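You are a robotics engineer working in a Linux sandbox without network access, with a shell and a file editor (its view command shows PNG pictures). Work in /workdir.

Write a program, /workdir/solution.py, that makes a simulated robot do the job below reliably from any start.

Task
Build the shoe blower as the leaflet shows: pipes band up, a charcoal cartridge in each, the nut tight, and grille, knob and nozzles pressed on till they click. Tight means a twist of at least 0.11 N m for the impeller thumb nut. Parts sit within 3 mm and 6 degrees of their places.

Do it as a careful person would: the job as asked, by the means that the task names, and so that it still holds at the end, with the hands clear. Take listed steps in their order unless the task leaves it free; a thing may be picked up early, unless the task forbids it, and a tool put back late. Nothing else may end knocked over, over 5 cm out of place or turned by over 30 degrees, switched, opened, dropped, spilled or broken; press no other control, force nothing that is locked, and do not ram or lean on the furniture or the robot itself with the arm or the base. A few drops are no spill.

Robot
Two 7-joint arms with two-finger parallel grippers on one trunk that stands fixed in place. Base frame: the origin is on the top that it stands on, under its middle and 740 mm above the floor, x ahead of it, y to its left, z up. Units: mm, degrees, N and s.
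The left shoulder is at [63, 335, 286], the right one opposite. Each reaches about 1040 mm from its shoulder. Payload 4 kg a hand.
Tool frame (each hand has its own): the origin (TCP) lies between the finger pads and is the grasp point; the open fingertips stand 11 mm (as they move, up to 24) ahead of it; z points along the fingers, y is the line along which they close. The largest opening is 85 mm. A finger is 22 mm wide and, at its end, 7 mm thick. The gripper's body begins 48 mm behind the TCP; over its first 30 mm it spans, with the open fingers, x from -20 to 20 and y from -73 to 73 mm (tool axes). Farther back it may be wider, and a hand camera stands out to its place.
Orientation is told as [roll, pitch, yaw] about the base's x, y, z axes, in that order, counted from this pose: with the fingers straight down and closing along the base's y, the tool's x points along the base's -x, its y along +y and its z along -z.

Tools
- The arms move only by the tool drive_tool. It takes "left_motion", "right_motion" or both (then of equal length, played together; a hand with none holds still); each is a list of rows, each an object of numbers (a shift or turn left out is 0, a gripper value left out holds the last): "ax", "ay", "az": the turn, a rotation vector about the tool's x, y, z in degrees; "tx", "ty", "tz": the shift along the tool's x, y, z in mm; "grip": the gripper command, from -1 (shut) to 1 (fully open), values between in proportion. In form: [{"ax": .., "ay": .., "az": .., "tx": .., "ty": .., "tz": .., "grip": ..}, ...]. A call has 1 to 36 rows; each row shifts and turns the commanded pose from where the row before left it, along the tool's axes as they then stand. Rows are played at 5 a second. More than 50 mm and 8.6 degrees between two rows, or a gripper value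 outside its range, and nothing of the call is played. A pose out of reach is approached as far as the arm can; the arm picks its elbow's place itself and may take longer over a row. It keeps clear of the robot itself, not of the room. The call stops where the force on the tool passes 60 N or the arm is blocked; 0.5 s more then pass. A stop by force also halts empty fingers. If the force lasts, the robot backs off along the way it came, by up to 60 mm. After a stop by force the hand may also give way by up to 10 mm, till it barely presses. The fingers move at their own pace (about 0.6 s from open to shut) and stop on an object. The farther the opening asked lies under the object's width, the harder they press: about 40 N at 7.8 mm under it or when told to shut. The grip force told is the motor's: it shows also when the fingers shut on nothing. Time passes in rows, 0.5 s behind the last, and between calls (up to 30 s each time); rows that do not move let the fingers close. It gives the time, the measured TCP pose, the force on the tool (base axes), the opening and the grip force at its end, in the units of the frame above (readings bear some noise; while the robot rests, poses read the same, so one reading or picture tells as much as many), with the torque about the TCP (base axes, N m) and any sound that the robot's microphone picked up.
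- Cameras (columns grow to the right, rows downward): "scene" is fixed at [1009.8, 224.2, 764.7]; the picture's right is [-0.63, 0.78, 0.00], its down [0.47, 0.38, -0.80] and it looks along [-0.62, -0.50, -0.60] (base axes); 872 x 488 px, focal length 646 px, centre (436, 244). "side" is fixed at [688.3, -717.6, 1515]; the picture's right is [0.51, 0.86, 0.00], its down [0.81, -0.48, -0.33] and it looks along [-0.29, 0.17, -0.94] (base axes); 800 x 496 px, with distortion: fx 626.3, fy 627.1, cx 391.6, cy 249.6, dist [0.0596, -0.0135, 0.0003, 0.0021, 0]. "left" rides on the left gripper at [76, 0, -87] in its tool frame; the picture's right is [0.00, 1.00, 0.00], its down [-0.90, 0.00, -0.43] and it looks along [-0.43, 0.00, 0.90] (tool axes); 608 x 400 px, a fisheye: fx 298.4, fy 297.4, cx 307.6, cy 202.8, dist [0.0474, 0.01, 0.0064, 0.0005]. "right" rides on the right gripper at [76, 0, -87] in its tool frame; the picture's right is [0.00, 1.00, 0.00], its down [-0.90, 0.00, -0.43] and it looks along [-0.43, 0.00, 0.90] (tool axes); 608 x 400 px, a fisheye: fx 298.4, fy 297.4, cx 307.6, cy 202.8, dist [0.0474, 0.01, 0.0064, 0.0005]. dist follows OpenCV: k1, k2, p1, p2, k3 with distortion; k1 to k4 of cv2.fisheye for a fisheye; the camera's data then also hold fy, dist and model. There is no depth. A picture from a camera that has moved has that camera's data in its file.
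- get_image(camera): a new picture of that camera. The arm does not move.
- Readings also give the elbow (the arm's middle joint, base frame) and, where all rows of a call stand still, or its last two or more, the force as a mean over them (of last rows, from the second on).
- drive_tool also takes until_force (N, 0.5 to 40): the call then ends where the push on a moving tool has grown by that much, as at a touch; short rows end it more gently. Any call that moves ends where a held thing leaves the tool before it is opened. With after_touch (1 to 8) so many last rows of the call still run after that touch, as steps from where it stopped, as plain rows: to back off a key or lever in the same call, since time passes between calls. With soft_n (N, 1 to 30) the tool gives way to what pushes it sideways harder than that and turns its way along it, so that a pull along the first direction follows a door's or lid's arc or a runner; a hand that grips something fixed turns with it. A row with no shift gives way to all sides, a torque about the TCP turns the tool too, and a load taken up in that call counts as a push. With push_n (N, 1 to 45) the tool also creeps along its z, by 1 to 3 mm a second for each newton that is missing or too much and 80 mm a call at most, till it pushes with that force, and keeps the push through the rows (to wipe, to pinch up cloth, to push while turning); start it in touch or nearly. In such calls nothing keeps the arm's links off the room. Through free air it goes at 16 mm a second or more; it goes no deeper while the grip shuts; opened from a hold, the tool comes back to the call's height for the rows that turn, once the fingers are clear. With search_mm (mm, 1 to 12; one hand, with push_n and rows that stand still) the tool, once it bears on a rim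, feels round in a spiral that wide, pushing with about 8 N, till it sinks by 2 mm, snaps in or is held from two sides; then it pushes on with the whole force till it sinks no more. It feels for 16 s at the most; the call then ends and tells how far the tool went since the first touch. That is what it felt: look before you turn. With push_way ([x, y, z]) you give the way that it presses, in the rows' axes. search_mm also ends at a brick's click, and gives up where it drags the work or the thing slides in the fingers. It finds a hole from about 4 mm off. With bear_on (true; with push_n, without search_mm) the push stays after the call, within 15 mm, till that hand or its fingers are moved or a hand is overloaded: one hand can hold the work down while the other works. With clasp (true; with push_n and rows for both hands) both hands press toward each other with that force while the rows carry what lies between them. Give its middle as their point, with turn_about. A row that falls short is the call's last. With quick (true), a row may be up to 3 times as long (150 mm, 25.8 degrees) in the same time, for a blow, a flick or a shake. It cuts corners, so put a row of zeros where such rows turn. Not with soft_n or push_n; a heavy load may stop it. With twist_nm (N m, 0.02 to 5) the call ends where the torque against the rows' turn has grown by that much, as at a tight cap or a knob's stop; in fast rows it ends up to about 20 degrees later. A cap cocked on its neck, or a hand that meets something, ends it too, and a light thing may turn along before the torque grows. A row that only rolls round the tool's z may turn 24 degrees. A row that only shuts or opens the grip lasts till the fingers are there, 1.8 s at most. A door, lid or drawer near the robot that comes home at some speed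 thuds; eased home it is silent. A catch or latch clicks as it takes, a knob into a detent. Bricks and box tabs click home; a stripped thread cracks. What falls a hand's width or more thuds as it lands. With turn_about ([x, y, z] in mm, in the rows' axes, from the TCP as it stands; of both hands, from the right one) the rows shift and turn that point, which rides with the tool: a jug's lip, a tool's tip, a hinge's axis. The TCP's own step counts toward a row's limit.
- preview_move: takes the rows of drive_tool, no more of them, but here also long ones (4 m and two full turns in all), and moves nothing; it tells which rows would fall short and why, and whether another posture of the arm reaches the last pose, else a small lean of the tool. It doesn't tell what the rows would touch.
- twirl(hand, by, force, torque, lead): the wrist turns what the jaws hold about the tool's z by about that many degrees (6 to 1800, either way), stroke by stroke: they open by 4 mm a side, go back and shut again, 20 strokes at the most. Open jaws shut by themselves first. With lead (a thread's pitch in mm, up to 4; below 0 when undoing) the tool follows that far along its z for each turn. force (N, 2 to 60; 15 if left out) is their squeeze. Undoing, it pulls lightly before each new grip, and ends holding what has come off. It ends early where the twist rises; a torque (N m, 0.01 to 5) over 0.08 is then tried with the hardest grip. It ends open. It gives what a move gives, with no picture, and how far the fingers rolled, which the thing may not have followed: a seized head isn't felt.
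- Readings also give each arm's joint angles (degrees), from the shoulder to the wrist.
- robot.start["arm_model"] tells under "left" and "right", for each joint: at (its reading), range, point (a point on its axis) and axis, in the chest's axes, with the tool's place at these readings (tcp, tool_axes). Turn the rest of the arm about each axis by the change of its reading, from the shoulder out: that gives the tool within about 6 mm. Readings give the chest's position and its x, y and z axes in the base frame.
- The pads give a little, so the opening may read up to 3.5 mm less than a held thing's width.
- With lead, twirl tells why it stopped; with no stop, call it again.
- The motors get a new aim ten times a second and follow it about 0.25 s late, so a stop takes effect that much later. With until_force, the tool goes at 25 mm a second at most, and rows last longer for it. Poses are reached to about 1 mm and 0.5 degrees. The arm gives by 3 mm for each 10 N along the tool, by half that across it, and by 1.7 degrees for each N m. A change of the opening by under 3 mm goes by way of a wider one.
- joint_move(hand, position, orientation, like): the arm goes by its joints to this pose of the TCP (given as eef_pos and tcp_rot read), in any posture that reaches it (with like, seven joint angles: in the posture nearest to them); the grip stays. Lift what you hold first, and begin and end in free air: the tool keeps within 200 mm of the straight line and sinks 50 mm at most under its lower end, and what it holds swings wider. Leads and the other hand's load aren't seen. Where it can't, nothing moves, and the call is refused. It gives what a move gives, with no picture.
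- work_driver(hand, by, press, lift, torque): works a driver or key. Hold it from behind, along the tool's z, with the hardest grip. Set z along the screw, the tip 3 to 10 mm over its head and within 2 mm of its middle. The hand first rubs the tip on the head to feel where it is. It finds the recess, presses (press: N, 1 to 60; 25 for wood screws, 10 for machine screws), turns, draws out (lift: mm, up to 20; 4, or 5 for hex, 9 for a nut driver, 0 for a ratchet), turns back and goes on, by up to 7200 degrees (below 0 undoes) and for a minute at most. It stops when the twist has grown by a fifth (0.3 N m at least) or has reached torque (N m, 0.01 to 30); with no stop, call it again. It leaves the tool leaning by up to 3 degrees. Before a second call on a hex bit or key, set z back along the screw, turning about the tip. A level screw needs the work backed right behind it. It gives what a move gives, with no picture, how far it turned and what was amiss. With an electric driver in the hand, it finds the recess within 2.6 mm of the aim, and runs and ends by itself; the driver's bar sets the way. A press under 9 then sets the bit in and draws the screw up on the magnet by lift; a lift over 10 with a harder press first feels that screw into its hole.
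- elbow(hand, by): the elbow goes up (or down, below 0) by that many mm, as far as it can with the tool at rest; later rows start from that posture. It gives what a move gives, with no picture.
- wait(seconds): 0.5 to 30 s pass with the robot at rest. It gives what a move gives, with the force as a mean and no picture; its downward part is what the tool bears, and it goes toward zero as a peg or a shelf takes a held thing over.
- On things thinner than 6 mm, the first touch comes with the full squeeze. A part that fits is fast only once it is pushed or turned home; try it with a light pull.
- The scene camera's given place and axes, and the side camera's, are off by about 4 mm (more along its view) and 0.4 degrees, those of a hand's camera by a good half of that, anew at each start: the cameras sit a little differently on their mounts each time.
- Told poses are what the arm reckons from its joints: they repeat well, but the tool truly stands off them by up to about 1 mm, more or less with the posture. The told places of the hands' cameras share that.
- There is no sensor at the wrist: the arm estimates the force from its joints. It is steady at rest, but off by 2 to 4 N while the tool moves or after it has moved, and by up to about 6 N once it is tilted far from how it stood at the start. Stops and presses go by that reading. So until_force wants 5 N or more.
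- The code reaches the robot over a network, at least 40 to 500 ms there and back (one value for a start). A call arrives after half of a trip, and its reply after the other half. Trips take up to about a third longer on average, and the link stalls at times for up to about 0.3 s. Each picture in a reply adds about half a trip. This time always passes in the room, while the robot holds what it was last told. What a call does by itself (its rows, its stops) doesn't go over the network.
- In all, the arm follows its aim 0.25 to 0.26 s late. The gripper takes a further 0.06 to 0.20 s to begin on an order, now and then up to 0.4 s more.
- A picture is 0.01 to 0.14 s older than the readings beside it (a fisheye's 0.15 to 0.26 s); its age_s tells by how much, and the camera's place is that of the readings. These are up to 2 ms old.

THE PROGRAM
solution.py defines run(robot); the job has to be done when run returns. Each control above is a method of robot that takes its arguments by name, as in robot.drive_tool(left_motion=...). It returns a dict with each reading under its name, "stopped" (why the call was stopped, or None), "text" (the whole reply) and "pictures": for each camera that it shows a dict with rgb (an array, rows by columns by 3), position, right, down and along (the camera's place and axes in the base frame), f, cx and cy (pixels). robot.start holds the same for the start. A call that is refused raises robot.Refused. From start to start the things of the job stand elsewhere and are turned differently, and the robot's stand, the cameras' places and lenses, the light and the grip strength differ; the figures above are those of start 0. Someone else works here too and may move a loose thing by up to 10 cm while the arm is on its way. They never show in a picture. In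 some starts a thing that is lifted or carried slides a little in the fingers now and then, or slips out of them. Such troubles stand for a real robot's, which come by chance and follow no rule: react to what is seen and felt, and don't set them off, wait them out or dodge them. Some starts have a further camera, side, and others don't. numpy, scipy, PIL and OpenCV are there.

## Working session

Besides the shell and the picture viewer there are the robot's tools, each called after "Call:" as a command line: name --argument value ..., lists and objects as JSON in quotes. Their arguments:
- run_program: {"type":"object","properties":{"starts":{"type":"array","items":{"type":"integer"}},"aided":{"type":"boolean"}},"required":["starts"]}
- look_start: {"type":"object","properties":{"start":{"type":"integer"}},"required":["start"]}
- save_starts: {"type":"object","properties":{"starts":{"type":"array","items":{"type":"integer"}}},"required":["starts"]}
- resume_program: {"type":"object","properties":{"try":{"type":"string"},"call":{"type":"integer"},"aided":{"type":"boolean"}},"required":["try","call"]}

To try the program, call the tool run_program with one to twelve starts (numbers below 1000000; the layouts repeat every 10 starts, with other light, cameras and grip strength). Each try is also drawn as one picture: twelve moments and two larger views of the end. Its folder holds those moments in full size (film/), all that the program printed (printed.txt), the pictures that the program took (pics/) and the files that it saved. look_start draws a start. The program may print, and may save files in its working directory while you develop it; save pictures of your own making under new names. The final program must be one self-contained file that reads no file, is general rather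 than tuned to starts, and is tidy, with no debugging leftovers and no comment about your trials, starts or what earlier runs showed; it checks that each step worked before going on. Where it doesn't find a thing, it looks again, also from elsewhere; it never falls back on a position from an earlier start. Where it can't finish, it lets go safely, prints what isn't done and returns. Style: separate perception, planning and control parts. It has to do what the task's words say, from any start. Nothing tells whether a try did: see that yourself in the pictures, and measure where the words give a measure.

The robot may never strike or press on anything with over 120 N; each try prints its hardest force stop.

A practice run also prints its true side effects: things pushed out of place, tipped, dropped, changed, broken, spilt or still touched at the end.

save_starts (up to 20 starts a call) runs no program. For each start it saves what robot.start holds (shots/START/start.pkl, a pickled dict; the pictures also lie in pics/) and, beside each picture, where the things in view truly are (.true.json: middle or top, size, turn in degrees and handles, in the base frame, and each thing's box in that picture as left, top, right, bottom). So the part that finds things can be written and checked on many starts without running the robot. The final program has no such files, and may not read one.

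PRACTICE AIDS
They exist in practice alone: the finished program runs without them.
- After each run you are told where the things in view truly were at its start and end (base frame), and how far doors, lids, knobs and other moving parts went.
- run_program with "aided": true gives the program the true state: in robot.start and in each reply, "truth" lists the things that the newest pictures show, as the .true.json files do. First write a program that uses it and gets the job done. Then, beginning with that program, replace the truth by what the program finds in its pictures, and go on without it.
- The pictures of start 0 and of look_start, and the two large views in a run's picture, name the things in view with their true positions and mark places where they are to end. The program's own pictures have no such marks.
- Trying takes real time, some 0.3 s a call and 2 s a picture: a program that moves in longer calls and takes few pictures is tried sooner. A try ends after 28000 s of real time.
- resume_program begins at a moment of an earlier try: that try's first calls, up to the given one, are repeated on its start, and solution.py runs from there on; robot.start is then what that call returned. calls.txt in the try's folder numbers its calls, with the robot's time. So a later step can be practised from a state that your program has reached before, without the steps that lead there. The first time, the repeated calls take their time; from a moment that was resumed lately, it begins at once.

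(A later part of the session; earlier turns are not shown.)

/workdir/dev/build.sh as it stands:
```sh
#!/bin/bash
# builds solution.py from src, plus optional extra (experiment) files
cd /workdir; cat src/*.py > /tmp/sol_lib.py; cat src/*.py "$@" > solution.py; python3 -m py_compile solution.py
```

Call:
run_program --starts '[118,124,125,126,127,128,129,130,131,132,133,134]'

```text
start 118: the program ran to its end; ended at 799 s after 472 calls; force stops 0; side effects: none; picture: runs/029_start118/film.png
truly, at the start (base frame, mm): blower base middle [258.0, -358.0, 45.0], turned 87.0 degrees; fan impeller middle [439.0, -502.0, 9.0], turned 97.0 degrees; fan cowl middle [297.0, -573.0, 23.0], turned 89.0 degrees; filter pad middle [403.0, -603.0, 7.0], turned 95.0 degrees; air pipe middle [167.0, -142.0, 75.0], turned 93.0 degrees; charcoal cartridge middle [416.0, -125.0, 20.0], turned 81.0 degrees; air pipe middle [164.0, -77.0, 75.0], turned 93.0 degrees; charcoal cartridge middle [366.0, -42.0, 20.0], turned 123.0 degrees; air pipe middle [161.0, -12.0, 75.0], turned 93.0 degrees; charcoal cartridge middle [442.0, 19.0, 20.0], turned 84.0 degrees; air pipe middle [158.0, 53.0, 75.0], turned 93.0 degrees; charcoal cartridge middle [421.0, 105.0, 20.0], turned 111.0 degrees; impeller thumb nut middle [355.0, -671.0, 6.0], turned 67.0 degrees; intake grille middle [213.0, -569.0, 7.0], turned 88.0 degrees; timer knob middle [188.0, -683.0, 9.0], turned 78.0 degrees; air nozzle middle [301.0, -120.0, 22.0], turned 59.0 degrees
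truly, at the end (base frame, mm): blower base middle [258.0, -358.0, 45.0], turned 87.0 degrees; fan impeller middle [296.0, -405.0, 70.0], turned 104.0 degrees; fan cowl middle [295.0, -404.0, 81.0], turned 141.0 degrees; filter pad middle [296.0, -405.0, 106.0], turned 117.0 degrees; air pipe middle [206.0, -472.0, 123.0], turned -12.0 degrees; charcoal cartridge middle [213.0, -317.0, 182.0], turned 56.0 degrees; air pipe middle [209.0, -394.0, 123.0], turned -18.0 degrees; charcoal cartridge middle [206.0, -472.0, 182.0], turned 37.0 degrees; air pipe middle [213.0, -317.0, 123.0], turned 55.0 degrees; charcoal cartridge middle [217.0, -238.0, 182.0], turned 72.0 degrees; air pipe middle [217.0, -239.0, 123.0], turned 57.0 degrees; charcoal cartridge middle [209.0, -394.0, 182.0], turned 38.0 degrees; impeller thumb nut middle [295.0, -404.0, 85.0], turned 83.0 degrees; intake grille middle [295.0, -404.0, 111.0], turned 148.0 degrees; timer knob middle [301.0, -275.0, 69.0], turned 161.0 degrees; air nozzle middle [209.0, -394.0, 200.0], turned -44.0 degrees

start 124: the program ran to its end; ended at 834 s after 521 calls; force stops 0; side effects: none; picture: runs/029_start124/film.png
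truly, at the start (base frame, mm): blower base middle [241.0, -339.0, 45.0], turned 81.0 degrees; fan impeller middle [399.0, -567.0, 9.0], turned 97.0 degrees; fan cowl middle [300.0, -564.0, 23.0], turned 64.0 degrees; filter pad middle [290.0, -678.0, 7.0], turned 94.0 degrees; air pipe middle [119.0, -79.0, 75.0], turned 80.0 degrees; charcoal cartridge middle [450.0, -199.0, 20.0], turned 85.0 degrees; air pipe middle [130.0, -15.0, 75.0], turned 80.0 degrees; charcoal cartridge middle [396.0, -60.0, 20.0], turned 86.0 degrees; air pipe middle [141.0, 49.0, 75.0], turned 80.0 degrees; charcoal cartridge middle [442.0, -29.0, 20.0], turned 109.0 degrees; air pipe middle [153.0, 113.0, 75.0], turned 80.0 degrees; charcoal cartridge middle [354.0, 49.0, 20.0], turned 91.0 degrees; impeller thumb nut middle [381.0, -627.0, 6.0], turned 73.0 degrees; intake grille middle [186.0, -569.0, 7.0], turned 102.0 degrees; timer knob middle [110.0, -561.0, 9.0], turned 83.0 degrees; air nozzle middle [305.0, -129.0, 22.0], turned 76.0 degrees
truly, at the end (base frame, mm): blower base middle [241.0, -339.0, 45.0], turned 80.0 degrees; fan impeller middle [272.0, -390.0, 70.0], turned 126.0 degrees; fan cowl middle [271.0, -390.0, 81.0], turned 91.0 degrees; filter pad middle [272.0, -390.0, 106.0], turned 136.0 degrees; air pipe middle [213.0, -216.0, 123.0], turned 40.0 degrees; charcoal cartridge middle [176.0, -447.0, 182.0], turned 22.0 degrees; air pipe middle [201.0, -293.0, 123.0], turned 26.0 degrees; charcoal cartridge middle [201.0, -293.0, 182.0], turned 61.0 degrees; air pipe middle [175.0, -447.0, 123.0], turned -43.0 degrees; charcoal cartridge middle [188.0, -370.0, 182.0], turned 54.0 degrees; air pipe middle [188.0, -370.0, 123.0], turned -55.0 degrees; charcoal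 cartridge middle [214.0, -215.0, 182.0], turned 86.0 degrees; impeller thumb nut middle [272.0, -390.0, 85.0], turned 81.0 degrees; intake grille middle [271.0, -390.0, 111.0], turned 148.0 degrees; timer knob middle [293.0, -262.0, 69.0], turned 177.0 degrees; air nozzle middle [201.0, -293.0, 200.0], turned 50.0 degrees

start 125: the program ran to its end; ended at 879 s after 482 calls; force stops 0; side effects: none; picture: runs/029_start125/film.png
truly, at the start (base frame, mm): blower base middle [248.0, -334.0, 45.0], turned 101.0 degrees; fan impeller middle [381.0, -558.0, 9.0], turned 56.0 degrees; fan cowl middle [292.0, -552.0, 23.0], turned 80.0 degrees; filter pad middle [414.0, -656.0, 7.0], turned 67.0 degrees; air pipe middle [136.0, -107.0, 75.0], turned 90.0 degrees; charcoal cartridge middle [420.0, -110.0, 20.0], turned 60.0 degrees; air pipe middle [135.0, -42.0, 75.0], turned 90.0 degrees; charcoal cartridge middle [269.0, -8.0, 20.0], turned 95.0 degrees; air pipe middle [135.0, 23.0, 75.0], turned 90.0 degrees; charcoal cartridge middle [371.0, -72.0, 20.0], turned 118.0 degrees; air pipe middle [135.0, 88.0, 75.0], turned 90.0 degrees; charcoal cartridge middle [339.0, 22.0, 20.0], turned 59.0 degrees; impeller thumb nut middle [451.0, -557.0, 6.0], turned 87.0 degrees; intake grille middle [135.0, -576.0, 7.0], turned 90.0 degrees; timer knob middle [107.0, -654.0, 9.0], turned 100.0 degrees; air nozzle middle [400.0, -246.0, 22.0], turned 105.0 degrees
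truly, at the end (base frame, mm): blower base middle [248.0, -334.0, 45.0], turned 101.0 degrees; fan impeller middle [294.0, -370.0, 70.0], turned 81.0 degrees; fan cowl middle [295.0, -371.0, 81.0], turned 124.0 degrees; filter pad middle [295.0, -370.0, 106.0], turned 100.0 degrees; air pipe middle [210.0, -381.0, 123.0], turned -10.0 degrees; charcoal cartridge middle [180.0, -228.0, 182.0], turned 69.0 degrees; air pipe middle [179.0, -229.0, 123.0], turned 66.0 degrees; charcoal cartridge middle [195.0, -305.0, 182.0], turned 50.0 degrees; air pipe middle [194.0, -305.0, 123.0], turned -17.0 degrees; charcoal cartridge middle [225.0, -457.0, 182.0], turned 41.0 degrees; air pipe middle [225.0, -458.0, 123.0], turned -27.0 degrees; charcoal cartridge middle [210.0, -382.0, 182.0], turned -11.0 degrees; impeller thumb nut middle [295.0, -370.0, 85.0], turned 89.0 degrees; intake grille middle [295.0, -371.0, 111.0], turned 154.0 degrees; timer knob middle [269.0, -243.0, 69.0], turned -156.0 degrees; air nozzle middle [225.0, -458.0, 200.0], turned 53.0 degrees

start 126: the program ran to its end; ended at 799 s after 478 calls; force stops 0; side effects: none; picture: runs/029_start126/film.png
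truly, at the start (base frame, mm): blower base middle [245.0, -337.0, 45.0], turned 91.0 degrees; fan impeller middle [424.0, -560.0, 9.0], turned 96.0 degrees; fan cowl middle [310.0, -572.0, 23.0], turned 99.0 degrees; filter pad middle [308.0, -679.0, 7.0], turned 93.0 degrees; air pipe middle [195.0, -96.0, 75.0], turned 101.0 degrees; charcoal cartridge middle [343.0, -125.0, 20.0], turned 102.0 degrees; air pipe middle [183.0, -32.0, 75.0], turned 101.0 degrees; charcoal cartridge middle [383.0, -30.0, 20.0], turned 89.0 degrees; air pipe middle [171.0, 32.0, 75.0], turned 101.0 degrees; charcoal cartridge middle [439.0, 1.0, 20.0], turned 123.0 degrees; air pipe middle [159.0, 96.0, 75.0], turned 101.0 degrees; charcoal cartridge middle [399.0, 46.0, 20.0], turned 94.0 degrees; impeller thumb nut middle [393.0, -654.0, 6.0], turned 107.0 degrees; intake grille middle [198.0, -541.0, 7.0], turned 91.0 degrees; timer knob middle [222.0, -651.0, 9.0], turned 104.0 degrees; air nozzle middle [397.0, -201.0, 22.0], turned 75.0 degrees
truly, at the end (base frame, mm): blower base middle [245.0, -337.0, 45.0], turned 91.0 degrees; fan impeller middle [286.0, -381.0, 70.0], turned 116.0 degrees; fan cowl middle [286.0, -381.0, 81.0], turned 130.0 degrees; filter pad middle [286.0, -382.0, 106.0], turned 135.0 degrees; air pipe middle [201.0, -454.0, 123.0], turned -1.0 degrees; charcoal cartridge middle [202.0, -454.0, 182.0], turned 25.0 degrees; air pipe middle [199.0, -377.0, 123.0], turned -15.0 degrees; charcoal cartridge middle [197.0, -221.0, 182.0], turned 85.0 degrees; air pipe middle [198.0, -298.0, 123.0], turned 60.0 degrees; charcoal cartridge middle [199.0, -298.0, 182.0], turned 94.0 degrees; air pipe middle [197.0, -221.0, 123.0], turned 63.0 degrees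; charcoal cartridge middle [199.0, -378.0, 182.0], turned 28.0 degrees; impeller thumb nut middle [285.0, -381.0, 85.0], turned 121.0 degrees; intake grille middle [286.0, -381.0, 111.0], turned 154.0 degrees; timer knob middle [283.0, -251.0, 69.0], turned -173.0 degrees; air nozzle middle [201.0, -454.0, 200.0], turned 12.0 degrees

start 127: the program ran to its end; ended at 1058 s after 508 calls; force stops 0; side effects: none; picture: runs/029_start127/film.png
truly, at the start (base frame, mm): blower base middle [443.0, -175.0, 45.0], turned 132.0 degrees; fan impeller middle [680.0, -240.0, 9.0], turned 120.0 degrees; fan cowl middle [599.0, -315.0, 23.0], turned 126.0 degrees; filter pad middle [523.0, -409.0, 7.0], turned 128.0 degrees; air pipe middle [242.0, -166.0, 75.0], turned 143.0 degrees; charcoal cartridge middle [318.0, -28.0, 20.0], turned 150.0 degrees; air pipe middle [190.0, -127.0, 75.0], turned 143.0 degrees; charcoal cartridge middle [326.0, 49.0, 20.0], turned 110.0 degrees; air pipe middle [139.0, -88.0, 75.0], turned 143.0 degrees; charcoal cartridge middle [276.0, 140.0, 20.0], turned 114.0 degrees; air pipe middle [87.0, -49.0, 75.0], turned 143.0 degrees; charcoal cartridge middle [131.0, 107.0, 20.0], turned 111.0 degrees; impeller thumb nut middle [697.0, -314.0, 6.0], turned 112.0 degrees; intake grille middle [413.0, -368.0, 7.0], turned 119.0 degrees; timer knob middle [447.0, -447.0, 9.0], turned 150.0 degrees; air nozzle middle [249.0, -59.0, 22.0], turned 122.0 degrees
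truly, at the end (base frame, mm): blower base middle [443.0, -175.0, 45.0], turned 132.0 degrees; fan impeller middle [502.0, -181.0, 70.0], turned 129.0 degrees; fan cowl middle [502.0, -181.0, 81.0], turned 173.0 degrees; filter pad middle [502.0, -182.0, 106.0], turned 167.0 degrees; air pipe middle [434.0, -235.0, 123.0], turned 146.0 degrees; charcoal cartridge middle [329.0, -119.0, 182.0], turned 59.0 degrees; air pipe middle [381.0, -178.0, 123.0], turned 91.0 degrees; charcoal cartridge middle [487.0, -293.0, 182.0], turned 60.0 degrees; air pipe middle [487.0, -292.0, 123.0], turned 48.0 degrees; charcoal cartridge middle [382.0, -178.0, 182.0], turned 74.0 degrees; air pipe middle [329.0, -120.0, 123.0], turned 172.0 degrees; charcoal cartridge middle [434.0, -234.0, 182.0], turned 45.0 degrees; impeller thumb nut middle [502.0, -182.0, 85.0], turned 107.0 degrees; intake grille middle [502.0, -181.0, 111.0], turned 124.0 degrees; timer knob middle [414.0, -86.0, 69.0], turned -158.0 degrees; air nozzle middle [381.0, -178.0, 200.0], turned 12.0 degrees

start 128: the program ran to its end; ended at 906 s after 507 calls; force stops 0; side effects: none; picture: runs/029_start128/film.png
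truly, at the start (base frame, mm): blower base middle [258.0, -358.0, 45.0], turned 87.0 degrees; fan impeller middle [439.0, -502.0, 9.0], turned 97.0 degrees; fan cowl middle [297.0, -573.0, 23.0], turned 89.0 degrees; filter pad middle [403.0, -603.0, 7.0], turned 95.0 degrees; air pipe middle [167.0, -142.0, 75.0], turned 93.0 degrees; charcoal cartridge middle [416.0, -125.0, 20.0], turned 81.0 degrees; air pipe middle [164.0, -77.0, 75.0], turned 93.0 degrees; charcoal cartridge middle [366.0, -42.0, 20.0], turned 123.0 degrees; air pipe middle [161.0, -12.0, 75.0], turned 93.0 degrees; charcoal cartridge middle [442.0, 19.0, 20.0], turned 84.0 degrees; air pipe middle [158.0, 53.0, 75.0], turned 93.0 degrees; charcoal cartridge middle [421.0, 105.0, 20.0], turned 111.0 degrees; impeller thumb nut middle [355.0, -671.0, 6.0], turned 67.0 degrees; intake grille middle [213.0, -569.0, 7.0], turned 88.0 degrees; timer knob middle [188.0, -683.0, 9.0], turned 78.0 degrees; air nozzle middle [301.0, -120.0, 22.0], turned 59.0 degrees
truly, at the end (base frame, mm): blower base middle [259.0, -358.0, 45.0], turned 87.0 degrees; fan impeller middle [296.0, -405.0, 70.0], turned 104.0 degrees; fan cowl middle [295.0, -405.0, 81.0], turned 131.0 degrees; filter pad middle [296.0, -404.0, 106.0], turned 117.0 degrees; air pipe middle [210.0, -395.0, 123.0], turned -10.0 degrees; charcoal cartridge middle [213.0, -316.0, 182.0], turned 57.0 degrees; air pipe middle [213.0, -316.0, 123.0], turned 59.0 degrees; charcoal cartridge middle [211.0, -395.0, 182.0], turned 58.0 degrees; air pipe middle [216.0, -239.0, 123.0], turned 60.0 degrees; charcoal cartridge middle [217.0, -239.0, 182.0], turned 71.0 degrees; air pipe middle [206.0, -472.0, 123.0], turned -27.0 degrees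; charcoal cartridge middle [207.0, -472.0, 182.0], turned 17.0 degrees; impeller thumb nut middle [296.0, -404.0, 85.0], turned 78.0 degrees; intake grille middle [295.0, -405.0, 111.0], turned 167.0 degrees; timer knob middle [301.0, -275.0, 69.0], turned 157.0 degrees; air nozzle middle [210.0, -395.0, 200.0], turned -44.0 degrees

start 129: the program ran to its end; ended at 789 s after 494 calls; force stops 0; side effects: none; picture: runs/029_start129/film.png
truly, at the start (base frame, mm): blower base middle [279.0, -354.0, 45.0], turned 84.0 degrees; fan impeller middle [465.0, -438.0, 9.0], turned 97.0 degrees; fan cowl middle [342.0, -565.0, 23.0], turned 90.0 degrees; filter pad middle [278.0, -669.0, 7.0], turned 90.0 degrees; air pipe middle [104.0, -197.0, 75.0], turned 83.0 degrees; charcoal cartridge middle [324.0, -118.0, 20.0], turned 116.0 degrees; air pipe middle [112.0, -133.0, 75.0], turned 83.0 degrees; charcoal cartridge middle [441.0, -57.0, 20.0], turned 51.0 degrees; air pipe middle [119.0, -68.0, 75.0], turned 83.0 degrees; charcoal cartridge middle [480.0, 18.0, 20.0], turned 59.0 degrees; air pipe middle [127.0, -4.0, 75.0], turned 83.0 degrees; charcoal cartridge middle [349.0, 23.0, 20.0], turned 100.0 degrees; impeller thumb nut middle [494.0, -606.0, 6.0], turned 94.0 degrees; intake grille middle [252.0, -579.0, 7.0], turned 92.0 degrees; timer knob middle [209.0, -648.0, 9.0], turned 65.0 degrees; air nozzle middle [431.0, -217.0, 22.0], turned 66.0 degrees
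truly, at the end (base frame, mm): blower base middle [279.0, -354.0, 45.0], turned 84.0 degrees; fan impeller middle [313.0, -403.0, 70.0], turned 96.0 degrees; fan cowl middle [313.0, -404.0, 81.0], turned 117.0 degrees; filter pad middle [313.0, -404.0, 106.0], turned 133.0 degrees; air pipe middle [245.0, -233.0, 123.0], turned 40.0 degrees; charcoal cartridge middle [246.0, -233.0, 182.0], turned 105.0 degrees; air pipe middle [237.0, -310.0, 123.0], turned 44.0 degrees; charcoal cartridge middle [237.0, -310.0, 182.0], turned 15.0 degrees; air pipe middle [229.0, -388.0, 123.0], turned -43.0 degrees; charcoal cartridge middle [221.0, -465.0, 182.0], turned -21.0 degrees; air pipe middle [220.0, -465.0, 123.0], turned -35.0 degrees; charcoal cartridge middle [229.0, -388.0, 182.0], turned 31.0 degrees; impeller thumb nut middle [313.0, -403.0, 85.0], turned 94.0 degrees; intake grille middle [313.0, -404.0, 111.0], turned 148.0 degrees; timer knob middle [327.0, -274.0, 69.0], turned 142.0 degrees; air nozzle middle [245.0, -233.0, 200.0], turned 86.0 degrees

start 130: the program ran to its end; ended at 930 s after 508 calls; force stops 0; side effects: none; picture: runs/029_start130/film.png
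truly, at the start (base frame, mm): blower base middle [235.0, -328.0, 45.0], turned 81.0 degrees; fan impeller middle [375.0, -553.0, 9.0], turned 103.0 degrees; fan cowl middle [293.0, -548.0, 23.0], turned 105.0 degrees; filter pad middle [233.0, -662.0, 7.0], turned 87.0 degrees; air pipe middle [194.0, -91.0, 75.0], turned 118.0 degrees; charcoal cartridge middle [379.0, -132.0, 20.0], turned 97.0 degrees; air pipe middle [164.0, -34.0, 75.0], turned 118.0 degrees; charcoal cartridge middle [379.0, -36.0, 20.0], turned 117.0 degrees; air pipe middle [133.0, 23.0, 75.0], turned 118.0 degrees; charcoal cartridge middle [394.0, 40.0, 20.0], turned 100.0 degrees; air pipe middle [102.0, 80.0, 75.0], turned 118.0 degrees; charcoal cartridge middle [437.0, 47.0, 20.0], turned 83.0 degrees; impeller thumb nut middle [442.0, -547.0, 6.0], turned 109.0 degrees; intake grille middle [182.0, -566.0, 7.0], turned 89.0 degrees; timer knob middle [141.0, -649.0, 9.0], turned 97.0 degrees; air nozzle middle [272.0, -119.0, 22.0], turned 77.0 degrees
truly, at the end (base frame, mm): blower base middle [235.0, -328.0, 45.0], turned 81.0 degrees; fan impeller middle [267.0, -378.0, 70.0], turned 124.0 degrees; fan cowl middle [267.0, -378.0, 81.0], turned 135.0 degrees; filter pad middle [266.0, -378.0, 106.0], turned 138.0 degrees; air pipe middle [207.0, -205.0, 123.0], turned 99.0 degrees; charcoal cartridge middle [184.0, -359.0, 182.0], turned 52.0 degrees; air pipe middle [195.0, -282.0, 123.0], turned 78.0 degrees; charcoal cartridge middle [171.0, -435.0, 182.0], turned 31.0 degrees; air pipe middle [183.0, -359.0, 123.0], turned -12.0 degrees; charcoal cartridge middle [195.0, -282.0, 182.0], turned 82.0 degrees; air pipe middle [171.0, -436.0, 123.0], turned -10.0 degrees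; charcoal cartridge middle [207.0, -205.0, 182.0], turned 79.0 degrees; impeller thumb nut middle [266.0, -379.0, 85.0], turned 105.0 degrees; intake grille middle [267.0, -378.0, 111.0], turned 138.0 degrees; timer knob middle [287.0, -250.0, 69.0], turned -168.0 degrees; air nozzle middle [208.0, -205.0, 201.0], turned 13.0 degrees

start 131: the program ran to its end; ended at 805 s after 463 calls; force stops 0; side effects: none; picture: runs/029_start131/film.png
truly, at the start (base frame, mm): blower base middle [338.0, -346.0, 45.0], turned 72.0 degrees; fan impeller middle [427.0, -563.0, 9.0], turned 75.0 degrees; fan cowl middle [331.0, -578.0, 23.0], turned 78.0 degrees; filter pad middle [456.0, -667.0, 7.0], turned 117.0 degrees; air pipe middle [159.0, -243.0, 75.0], turned 102.0 degrees; charcoal cartridge middle [495.0, -120.0, 20.0], turned 83.0 degrees; air pipe middle [145.0, -179.0, 75.0], turned 102.0 degrees; charcoal cartridge middle [462.0, -64.0, 20.0], turned 56.0 degrees; air pipe middle [131.0, -116.0, 75.0], turned 102.0 degrees; charcoal cartridge middle [415.0, -94.0, 20.0], turned 102.0 degrees; air pipe middle [117.0, -52.0, 75.0], turned 102.0 degrees; charcoal cartridge middle [429.0, 24.0, 20.0], turned 84.0 degrees; impeller thumb nut middle [395.0, -668.0, 6.0], turned 84.0 degrees; intake grille middle [247.0, -565.0, 7.0], turned 90.0 degrees; timer knob middle [181.0, -556.0, 9.0], turned 88.0 degrees; air nozzle middle [231.0, -76.0, 22.0], turned 87.0 degrees
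truly, at the end (base frame, mm): blower base middle [337.0, -346.0, 45.0], turned 73.0 degrees; fan impeller middle [362.0, -401.0, 70.0], turned 94.0 degrees; fan cowl middle [362.0, -401.0, 81.0], turned 127.0 degrees; filter pad middle [362.0, -400.0, 106.0], turned 143.0 degrees; air pipe middle [328.0, -220.0, 123.0], turned 83.0 degrees; charcoal cartridge middle [257.0, -444.0, 182.0], turned 26.0 degrees; air pipe middle [305.0, -295.0, 123.0], turned 60.0 degrees; charcoal cartridge middle [305.0, -294.0, 182.0], turned 31.0 degrees; air pipe middle [281.0, -369.0, 123.0], turned 51.0 degrees; charcoal cartridge middle [328.0, -220.0, 182.0], turned 90.0 degrees; air pipe middle [258.0, -444.0, 123.0], turned -6.0 degrees; charcoal cartridge middle [282.0, -369.0, 182.0], turned 30.0 degrees; impeller thumb nut middle [361.0, -401.0, 85.0], turned 86.0 degrees; intake grille middle [362.0, -401.0, 111.0], turned 138.0 degrees; timer knob middle [400.0, -277.0, 69.0], turned 159.0 degrees; air nozzle middle [328.0, -221.0, 200.0], turned 63.0 degrees

start 132: the program ran to its end; ended at 814 s after 484 calls; force stops 0; side effects: none; picture: runs/029_start132/film.png
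truly, at the start (base frame, mm): blower base middle [318.0, -355.0, 45.0], turned 81.0 degrees; fan impeller middle [476.0, -447.0, 9.0], turned 108.0 degrees; fan cowl middle [353.0, -575.0, 23.0], turned 91.0 degrees; filter pad middle [396.0, -692.0, 7.0], turned 107.0 degrees; air pipe middle [93.0, -184.0, 75.0], turned 70.0 degrees; charcoal cartridge middle [382.0, -140.0, 20.0], turned 74.0 degrees; air pipe middle [115.0, -123.0, 75.0], turned 70.0 degrees; charcoal cartridge middle [329.0, -98.0, 20.0], turned 100.0 degrees; air pipe middle [137.0, -62.0, 75.0], turned 70.0 degrees; charcoal cartridge middle [487.0, 9.0, 20.0], turned 101.0 degrees; air pipe middle [158.0, 0.0, 75.0], turned 70.0 degrees; charcoal cartridge middle [416.0, -5.0, 20.0], turned 59.0 degrees; impeller thumb nut middle [468.0, -636.0, 6.0], turned 123.0 degrees; intake grille middle [243.0, -568.0, 7.0], turned 88.0 degrees; timer knob middle [266.0, -706.0, 9.0], turned 123.0 degrees; air nozzle middle [243.0, -87.0, 22.0], turned 103.0 degrees
truly, at the end (base frame, mm): blower base middle [318.0, -355.0, 45.0], turned 81.0 degrees; fan impeller middle [350.0, -405.0, 70.0], turned 109.0 degrees; fan cowl middle [349.0, -405.0, 81.0], turned 136.0 degrees; filter pad middle [349.0, -406.0, 106.0], turned 139.0 degrees; air pipe middle [289.0, -232.0, 123.0], turned 17.0 degrees; charcoal cartridge middle [288.0, -232.0, 182.0], turned 67.0 degrees; air pipe middle [277.0, -309.0, 123.0], turned 31.0 degrees; charcoal cartridge middle [266.0, -386.0, 182.0], turned 45.0 degrees; air pipe middle [266.0, -386.0, 123.0], turned -58.0 degrees; charcoal cartridge middle [254.0, -463.0, 182.0], turned 29.0 degrees; air pipe middle [254.0, -463.0, 123.0], turned -43.0 degrees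; charcoal cartridge middle [277.0, -309.0, 182.0], turned 22.0 degrees; impeller thumb nut middle [349.0, -405.0, 85.0], turned 128.0 degrees; intake grille middle [349.0, -405.0, 111.0], turned 139.0 degrees; timer knob middle [369.0, -277.0, 69.0], turned -166.0 degrees; air nozzle middle [254.0, -463.0, 200.0], turned 12.0 degrees

start 133: the program ran to its end; ended at 899 s after 525 calls; force stops 0; side effects: none; picture: runs/029_start133/film.png
truly, at the start (base frame, mm): blower base middle [296.0, -327.0, 45.0], turned 92.0 degrees; fan impeller middle [467.0, -505.0, 9.0], turned 107.0 degrees; fan cowl middle [356.0, -563.0, 23.0], turned 105.0 degrees; filter pad middle [369.0, -685.0, 7.0], turned 68.0 degrees; air pipe middle [176.0, -114.0, 75.0], turned 112.0 degrees; charcoal cartridge middle [357.0, -58.0, 20.0], turned 87.0 degrees; air pipe middle [151.0, -54.0, 75.0], turned 112.0 degrees; charcoal cartridge middle [498.0, -95.0, 20.0], turned 87.0 degrees; air pipe middle [126.0, 6.0, 75.0], turned 112.0 degrees; charcoal cartridge middle [350.0, -111.0, 20.0], turned 66.0 degrees; air pipe middle [102.0, 66.0, 75.0], turned 112.0 degrees; charcoal cartridge middle [400.0, 91.0, 20.0], turned 118.0 degrees; impeller thumb nut middle [450.0, -592.0, 6.0], turned 80.0 degrees; intake grille middle [238.0, -597.0, 7.0], turned 87.0 degrees; timer knob middle [174.0, -619.0, 9.0], turned 86.0 degrees; air nozzle middle [444.0, -190.0, 22.0], turned 57.0 degrees
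truly, at the end (base frame, mm): blower base middle [296.0, -327.0, 45.0], turned 92.0 degrees; fan impeller middle [336.0, -371.0, 70.0], turned 110.0 degrees; fan cowl middle [336.0, -371.0, 81.0], turned 134.0 degrees; filter pad middle [337.0, -372.0, 106.0], turned 108.0 degrees; air pipe middle [247.0, -289.0, 123.0], turned 93.0 degrees; charcoal cartridge middle [248.0, -289.0, 182.0], turned 57.0 degrees; air pipe middle [252.0, -445.0, 123.0], turned 10.0 degrees; charcoal cartridge middle [253.0, -445.0, 182.0], turned 29.0 degrees; air pipe middle [250.0, -367.0, 123.0], turned -7.0 degrees; charcoal cartridge middle [246.0, -211.0, 182.0], turned -9.0 degrees; air pipe middle [245.0, -211.0, 123.0], turned 81.0 degrees; charcoal cartridge middle [250.0, -367.0, 182.0], turned 56.0 degrees; impeller thumb nut middle [336.0, -371.0, 85.0], turned 82.0 degrees; intake grille middle [336.0, -371.0, 111.0], turned 115.0 degrees; timer knob middle [332.0, -241.0, 69.0], turned 173.0 degrees; air nozzle middle [250.0, -367.0, 200.0], turned -4.0 degrees

start 134: the program ran to its end; ended at 950 s after 510 calls; force stops 0; side effects: none; picture: runs/029_start134/film.png
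truly, at the start (base frame, mm): blower base middle [241.0, -339.0, 45.0], turned 81.0 degrees; fan impeller middle [399.0, -567.0, 9.0], turned 97.0 degrees; fan cowl middle [300.0, -564.0, 23.0], turned 64.0 degrees; filter pad middle [290.0, -678.0, 7.0], turned 94.0 degrees; air pipe middle [119.0, -79.0, 75.0], turned 80.0 degrees; charcoal cartridge middle [450.0, -199.0, 20.0], turned 85.0 degrees; air pipe middle [130.0, -15.0, 75.0], turned 80.0 degrees; charcoal cartridge middle [396.0, -60.0, 20.0], turned 86.0 degrees; air pipe middle [141.0, 49.0, 75.0], turned 80.0 degrees; charcoal cartridge middle [442.0, -29.0, 20.0], turned 109.0 degrees; air pipe middle [153.0, 113.0, 75.0], turned 80.0 degrees; charcoal cartridge middle [354.0, 49.0, 20.0], turned 91.0 degrees; impeller thumb nut middle [381.0, -627.0, 6.0], turned 73.0 degrees; intake grille middle [186.0, -569.0, 7.0], turned 102.0 degrees; timer knob middle [110.0, -561.0, 9.0], turned 83.0 degrees; air nozzle middle [305.0, -129.0, 22.0], turned 76.0 degrees
truly, at the end (base frame, mm): blower base middle [241.0, -339.0, 45.0], turned 81.0 degrees; fan impeller middle [272.0, -390.0, 70.0], turned 126.0 degrees; fan cowl middle [272.0, -390.0, 81.0], turned 90.0 degrees; filter pad middle [272.0, -391.0, 106.0], turned 136.0 degrees; air pipe middle [214.0, -216.0, 123.0], turned 50.0 degrees; charcoal cartridge middle [175.0, -447.0, 182.0], turned 21.0 degrees; air pipe middle [200.0, -293.0, 123.0], turned 41.0 degrees; charcoal cartridge middle [201.0, -293.0, 182.0], turned 64.0 degrees; air pipe middle [188.0, -370.0, 123.0], turned -55.0 degrees; charcoal cartridge middle [189.0, -370.0, 182.0], turned 54.0 degrees; air pipe middle [175.0, -447.0, 123.0], turned -44.0 degrees; charcoal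 cartridge middle [214.0, -216.0, 182.0], turned 85.0 degrees; impeller thumb nut middle [272.0, -390.0, 85.0], turned 75.0 degrees; intake grille middle [272.0, -390.0, 111.0], turned 148.0 degrees; timer knob middle [293.0, -262.0, 69.0], turned 180.0 degrees; air nozzle middle [201.0, -293.0, 200.0], turned 48.0 degrees
```

```bash
cd /workdir; python dev/sum.py '029_*' | sed 's/\[.END real.*//' | cut -c1-230; for s in 118 $(seq 124 134); do echo -n "$s snaps $(grep -c 'snap' runs/029_start$s/log.txt) printed $(wc -c < runs/029_start$s/printed.txt) thuds $(grep -c -i 'thud\|crack' runs/029_start$s/log.txt); "; done
```

```text
== 029_start118 
cowl@27: L0/r-20 SLID@32 9>58.29 chk s0.94 d0.5
cart@97: L0/r0 9>162.9 SLID@104 chk s0.84 d0.3
== 029_start124 
nut@17: L0/r0 9>89.57 9>84.64 chk s0.68 d0.7 twT/1.0 twT/1.0
nozz@158: L16/r10 9>187.9 9>187.7 9>187.3 9>187.4 9>187.7 9>187.4 9>187.1 9>187.7 9>182.4 15>177.8* chk s0.67 d1.1
== 029_start125 
== 029_start126 
knob@54: L0/r0 13>70.11 13>60.05* chk s1.00 d0.5
== 029_start127 
pipe@68: L0/r30 SLID@73 9>58.59 chk s0.83 d0.2
pipe@95: !![98 Dropped it slipped out of the fingers]
nozz@153: L0/r0 SLID@158 9>182.0 15>178.1* chk s0.56 d0.7
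nozz@162: L0/r50 9>188.1 9>188.2 9>188.0 9>182.3 15>178.2* chk s0.68 d0.8
== 029_start128 
cowl@28: !![30 Trouble the cowl is not where it was seen]
gril@47: L0/r-20 SLID@52 !![52 Trouble the grille has slid up in the fingers]
cart@116: L0/r0 SLID@121 9>161.4 chk s0.83 d0.8
nozz@175: L0/r0 9>187.9 9>187.8 9>182.2 15>178.0* chk s0.62 d1.0
== 029_start129 
nozz@148: L0/r0 9>188.0 9>187.9 9>182. 15>178.0* chk s0.72 d0.7
== 029_start130 
cart@96: !![98 Trouble the cartridge is not where it was seen]
== 029_start131 
== 029_start132 
gril@45: !![47 Trouble the grille is not where it was seen]
pipe@65: L0/r0 SLID@70 9>57.52 chk s0.77 d0.6
cart@100: L0/r0 SLID@105 9>162.0 chk s0.92 d0.8
nozz@156: L0/r0 SLID@161 9>188.3 9>182.7 15>178.8* chk s0.66 d0.2
== 029_start133 
impe@8: !![10 Trouble the impeller is not where it was seen]
nozz@144: L0/r0 9>187.6 9>187.6 9>187.7 9>181.7 15>177.7* chk s0.77 d0.7
nozz@170: L0/r20 9>188.1 9>188.1 9>182.2 15>178.1* chk s0.71 d0.3
nozz@185: L0/r0 9>188.3 9>188.0 9>188.2 9>182.8 15>178.2* chk s0.76 d0.7
== 029_start134 
knob@55: L8/r0 13>69.84 13>59.33* chk s0.93 d0.3
pipe@86: L8/r0 SLID@92 SLID@94 9>57.89 chk s0.83 d0.3
pipe@97: SLID@101 L0/r0 SLID@102 9>58.56 chk s0.82 d0.7
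nozz@140: L0/r0 9>188.0 9>187.8 9>187.7 9>187.8 9>187.6 9>182.6 15>177.8* chk s0.69 d1.0
nozz@171: L16/r10 SLID@176 9>180.2 15>176.6* chk s0.54 d1.1
118 snaps 6 printed 0 thuds 0; 124 snaps 6 printed 0 thuds 0; 125 snaps 6 printed 0 thuds 0; 126 snaps 6 printed 0 thuds 0; 127 snaps 6 printed 0 thuds 0; 128 snaps 6 printed 0 thuds 0; 129 snaps 6 printed 0 thuds 0; 130 snaps 6 printed 0 thuds 0; 131 snaps 6 printed 0 thuds 0; 132 snaps 6 printed 0 thuds 0; 133 snaps 6 printed 0 thuds 0; 134 snaps 6 printed 0 thuds 0; 
```

```bash
cd /workdir; dev/build.sh; python dev/lint.py; grep -n -i "trial\|debug\|start [0-9]\|earlier\|todo\|spy" solution.py; md5sum solution.py; cp solution.py bak/solution_final_v6.py; tail -32 solution.py
```

```text
long fit 33
look 1887 print(f"Stopped: {trouble}. Not done: {', '.join(builder.left_undone())}.")
1889 lines
607970ab79e29952bacb6ade9225b1eb  solution.py

    def build(self):
        self.park_left_arm()
        self.attempt(self.calibrate)
        self.attempt(partial(self.survey, KINDS))
        for kind, spot in STEPS:
            self.attempt(partial(self.mount_part, kind, spot))
            self.lost = None
            if kind is NUT:
                self.attempt(self.tighten)

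    def leave(self):
        """Lets go of what the hand holds and takes it clear of the work."""
        with suppress(Trouble):
            if self.hold:
                self.put_back()
        with suppress(Trouble):
            self.arm.grip(min(self.arm.read("opening") + 14, OPEN))
            self.arm.travel(self.lookouts()[0], self.safe_height, OPEN)

    def left_undone(self):
        steps = [f"fit the {kind.name}" for kind, _ in STEPS[len(self.bench.done):]]
        return steps if self.tight else ["tighten the nut"] + steps


def run(robot):
    builder = Builder(robot)
    try:
        builder.build()
    except (Trouble, robot.Refused) as trouble:
        print(f"Stopped: {trouble}. Not done: {', '.join(builder.left_undone())}.")
    builder.leave()
```

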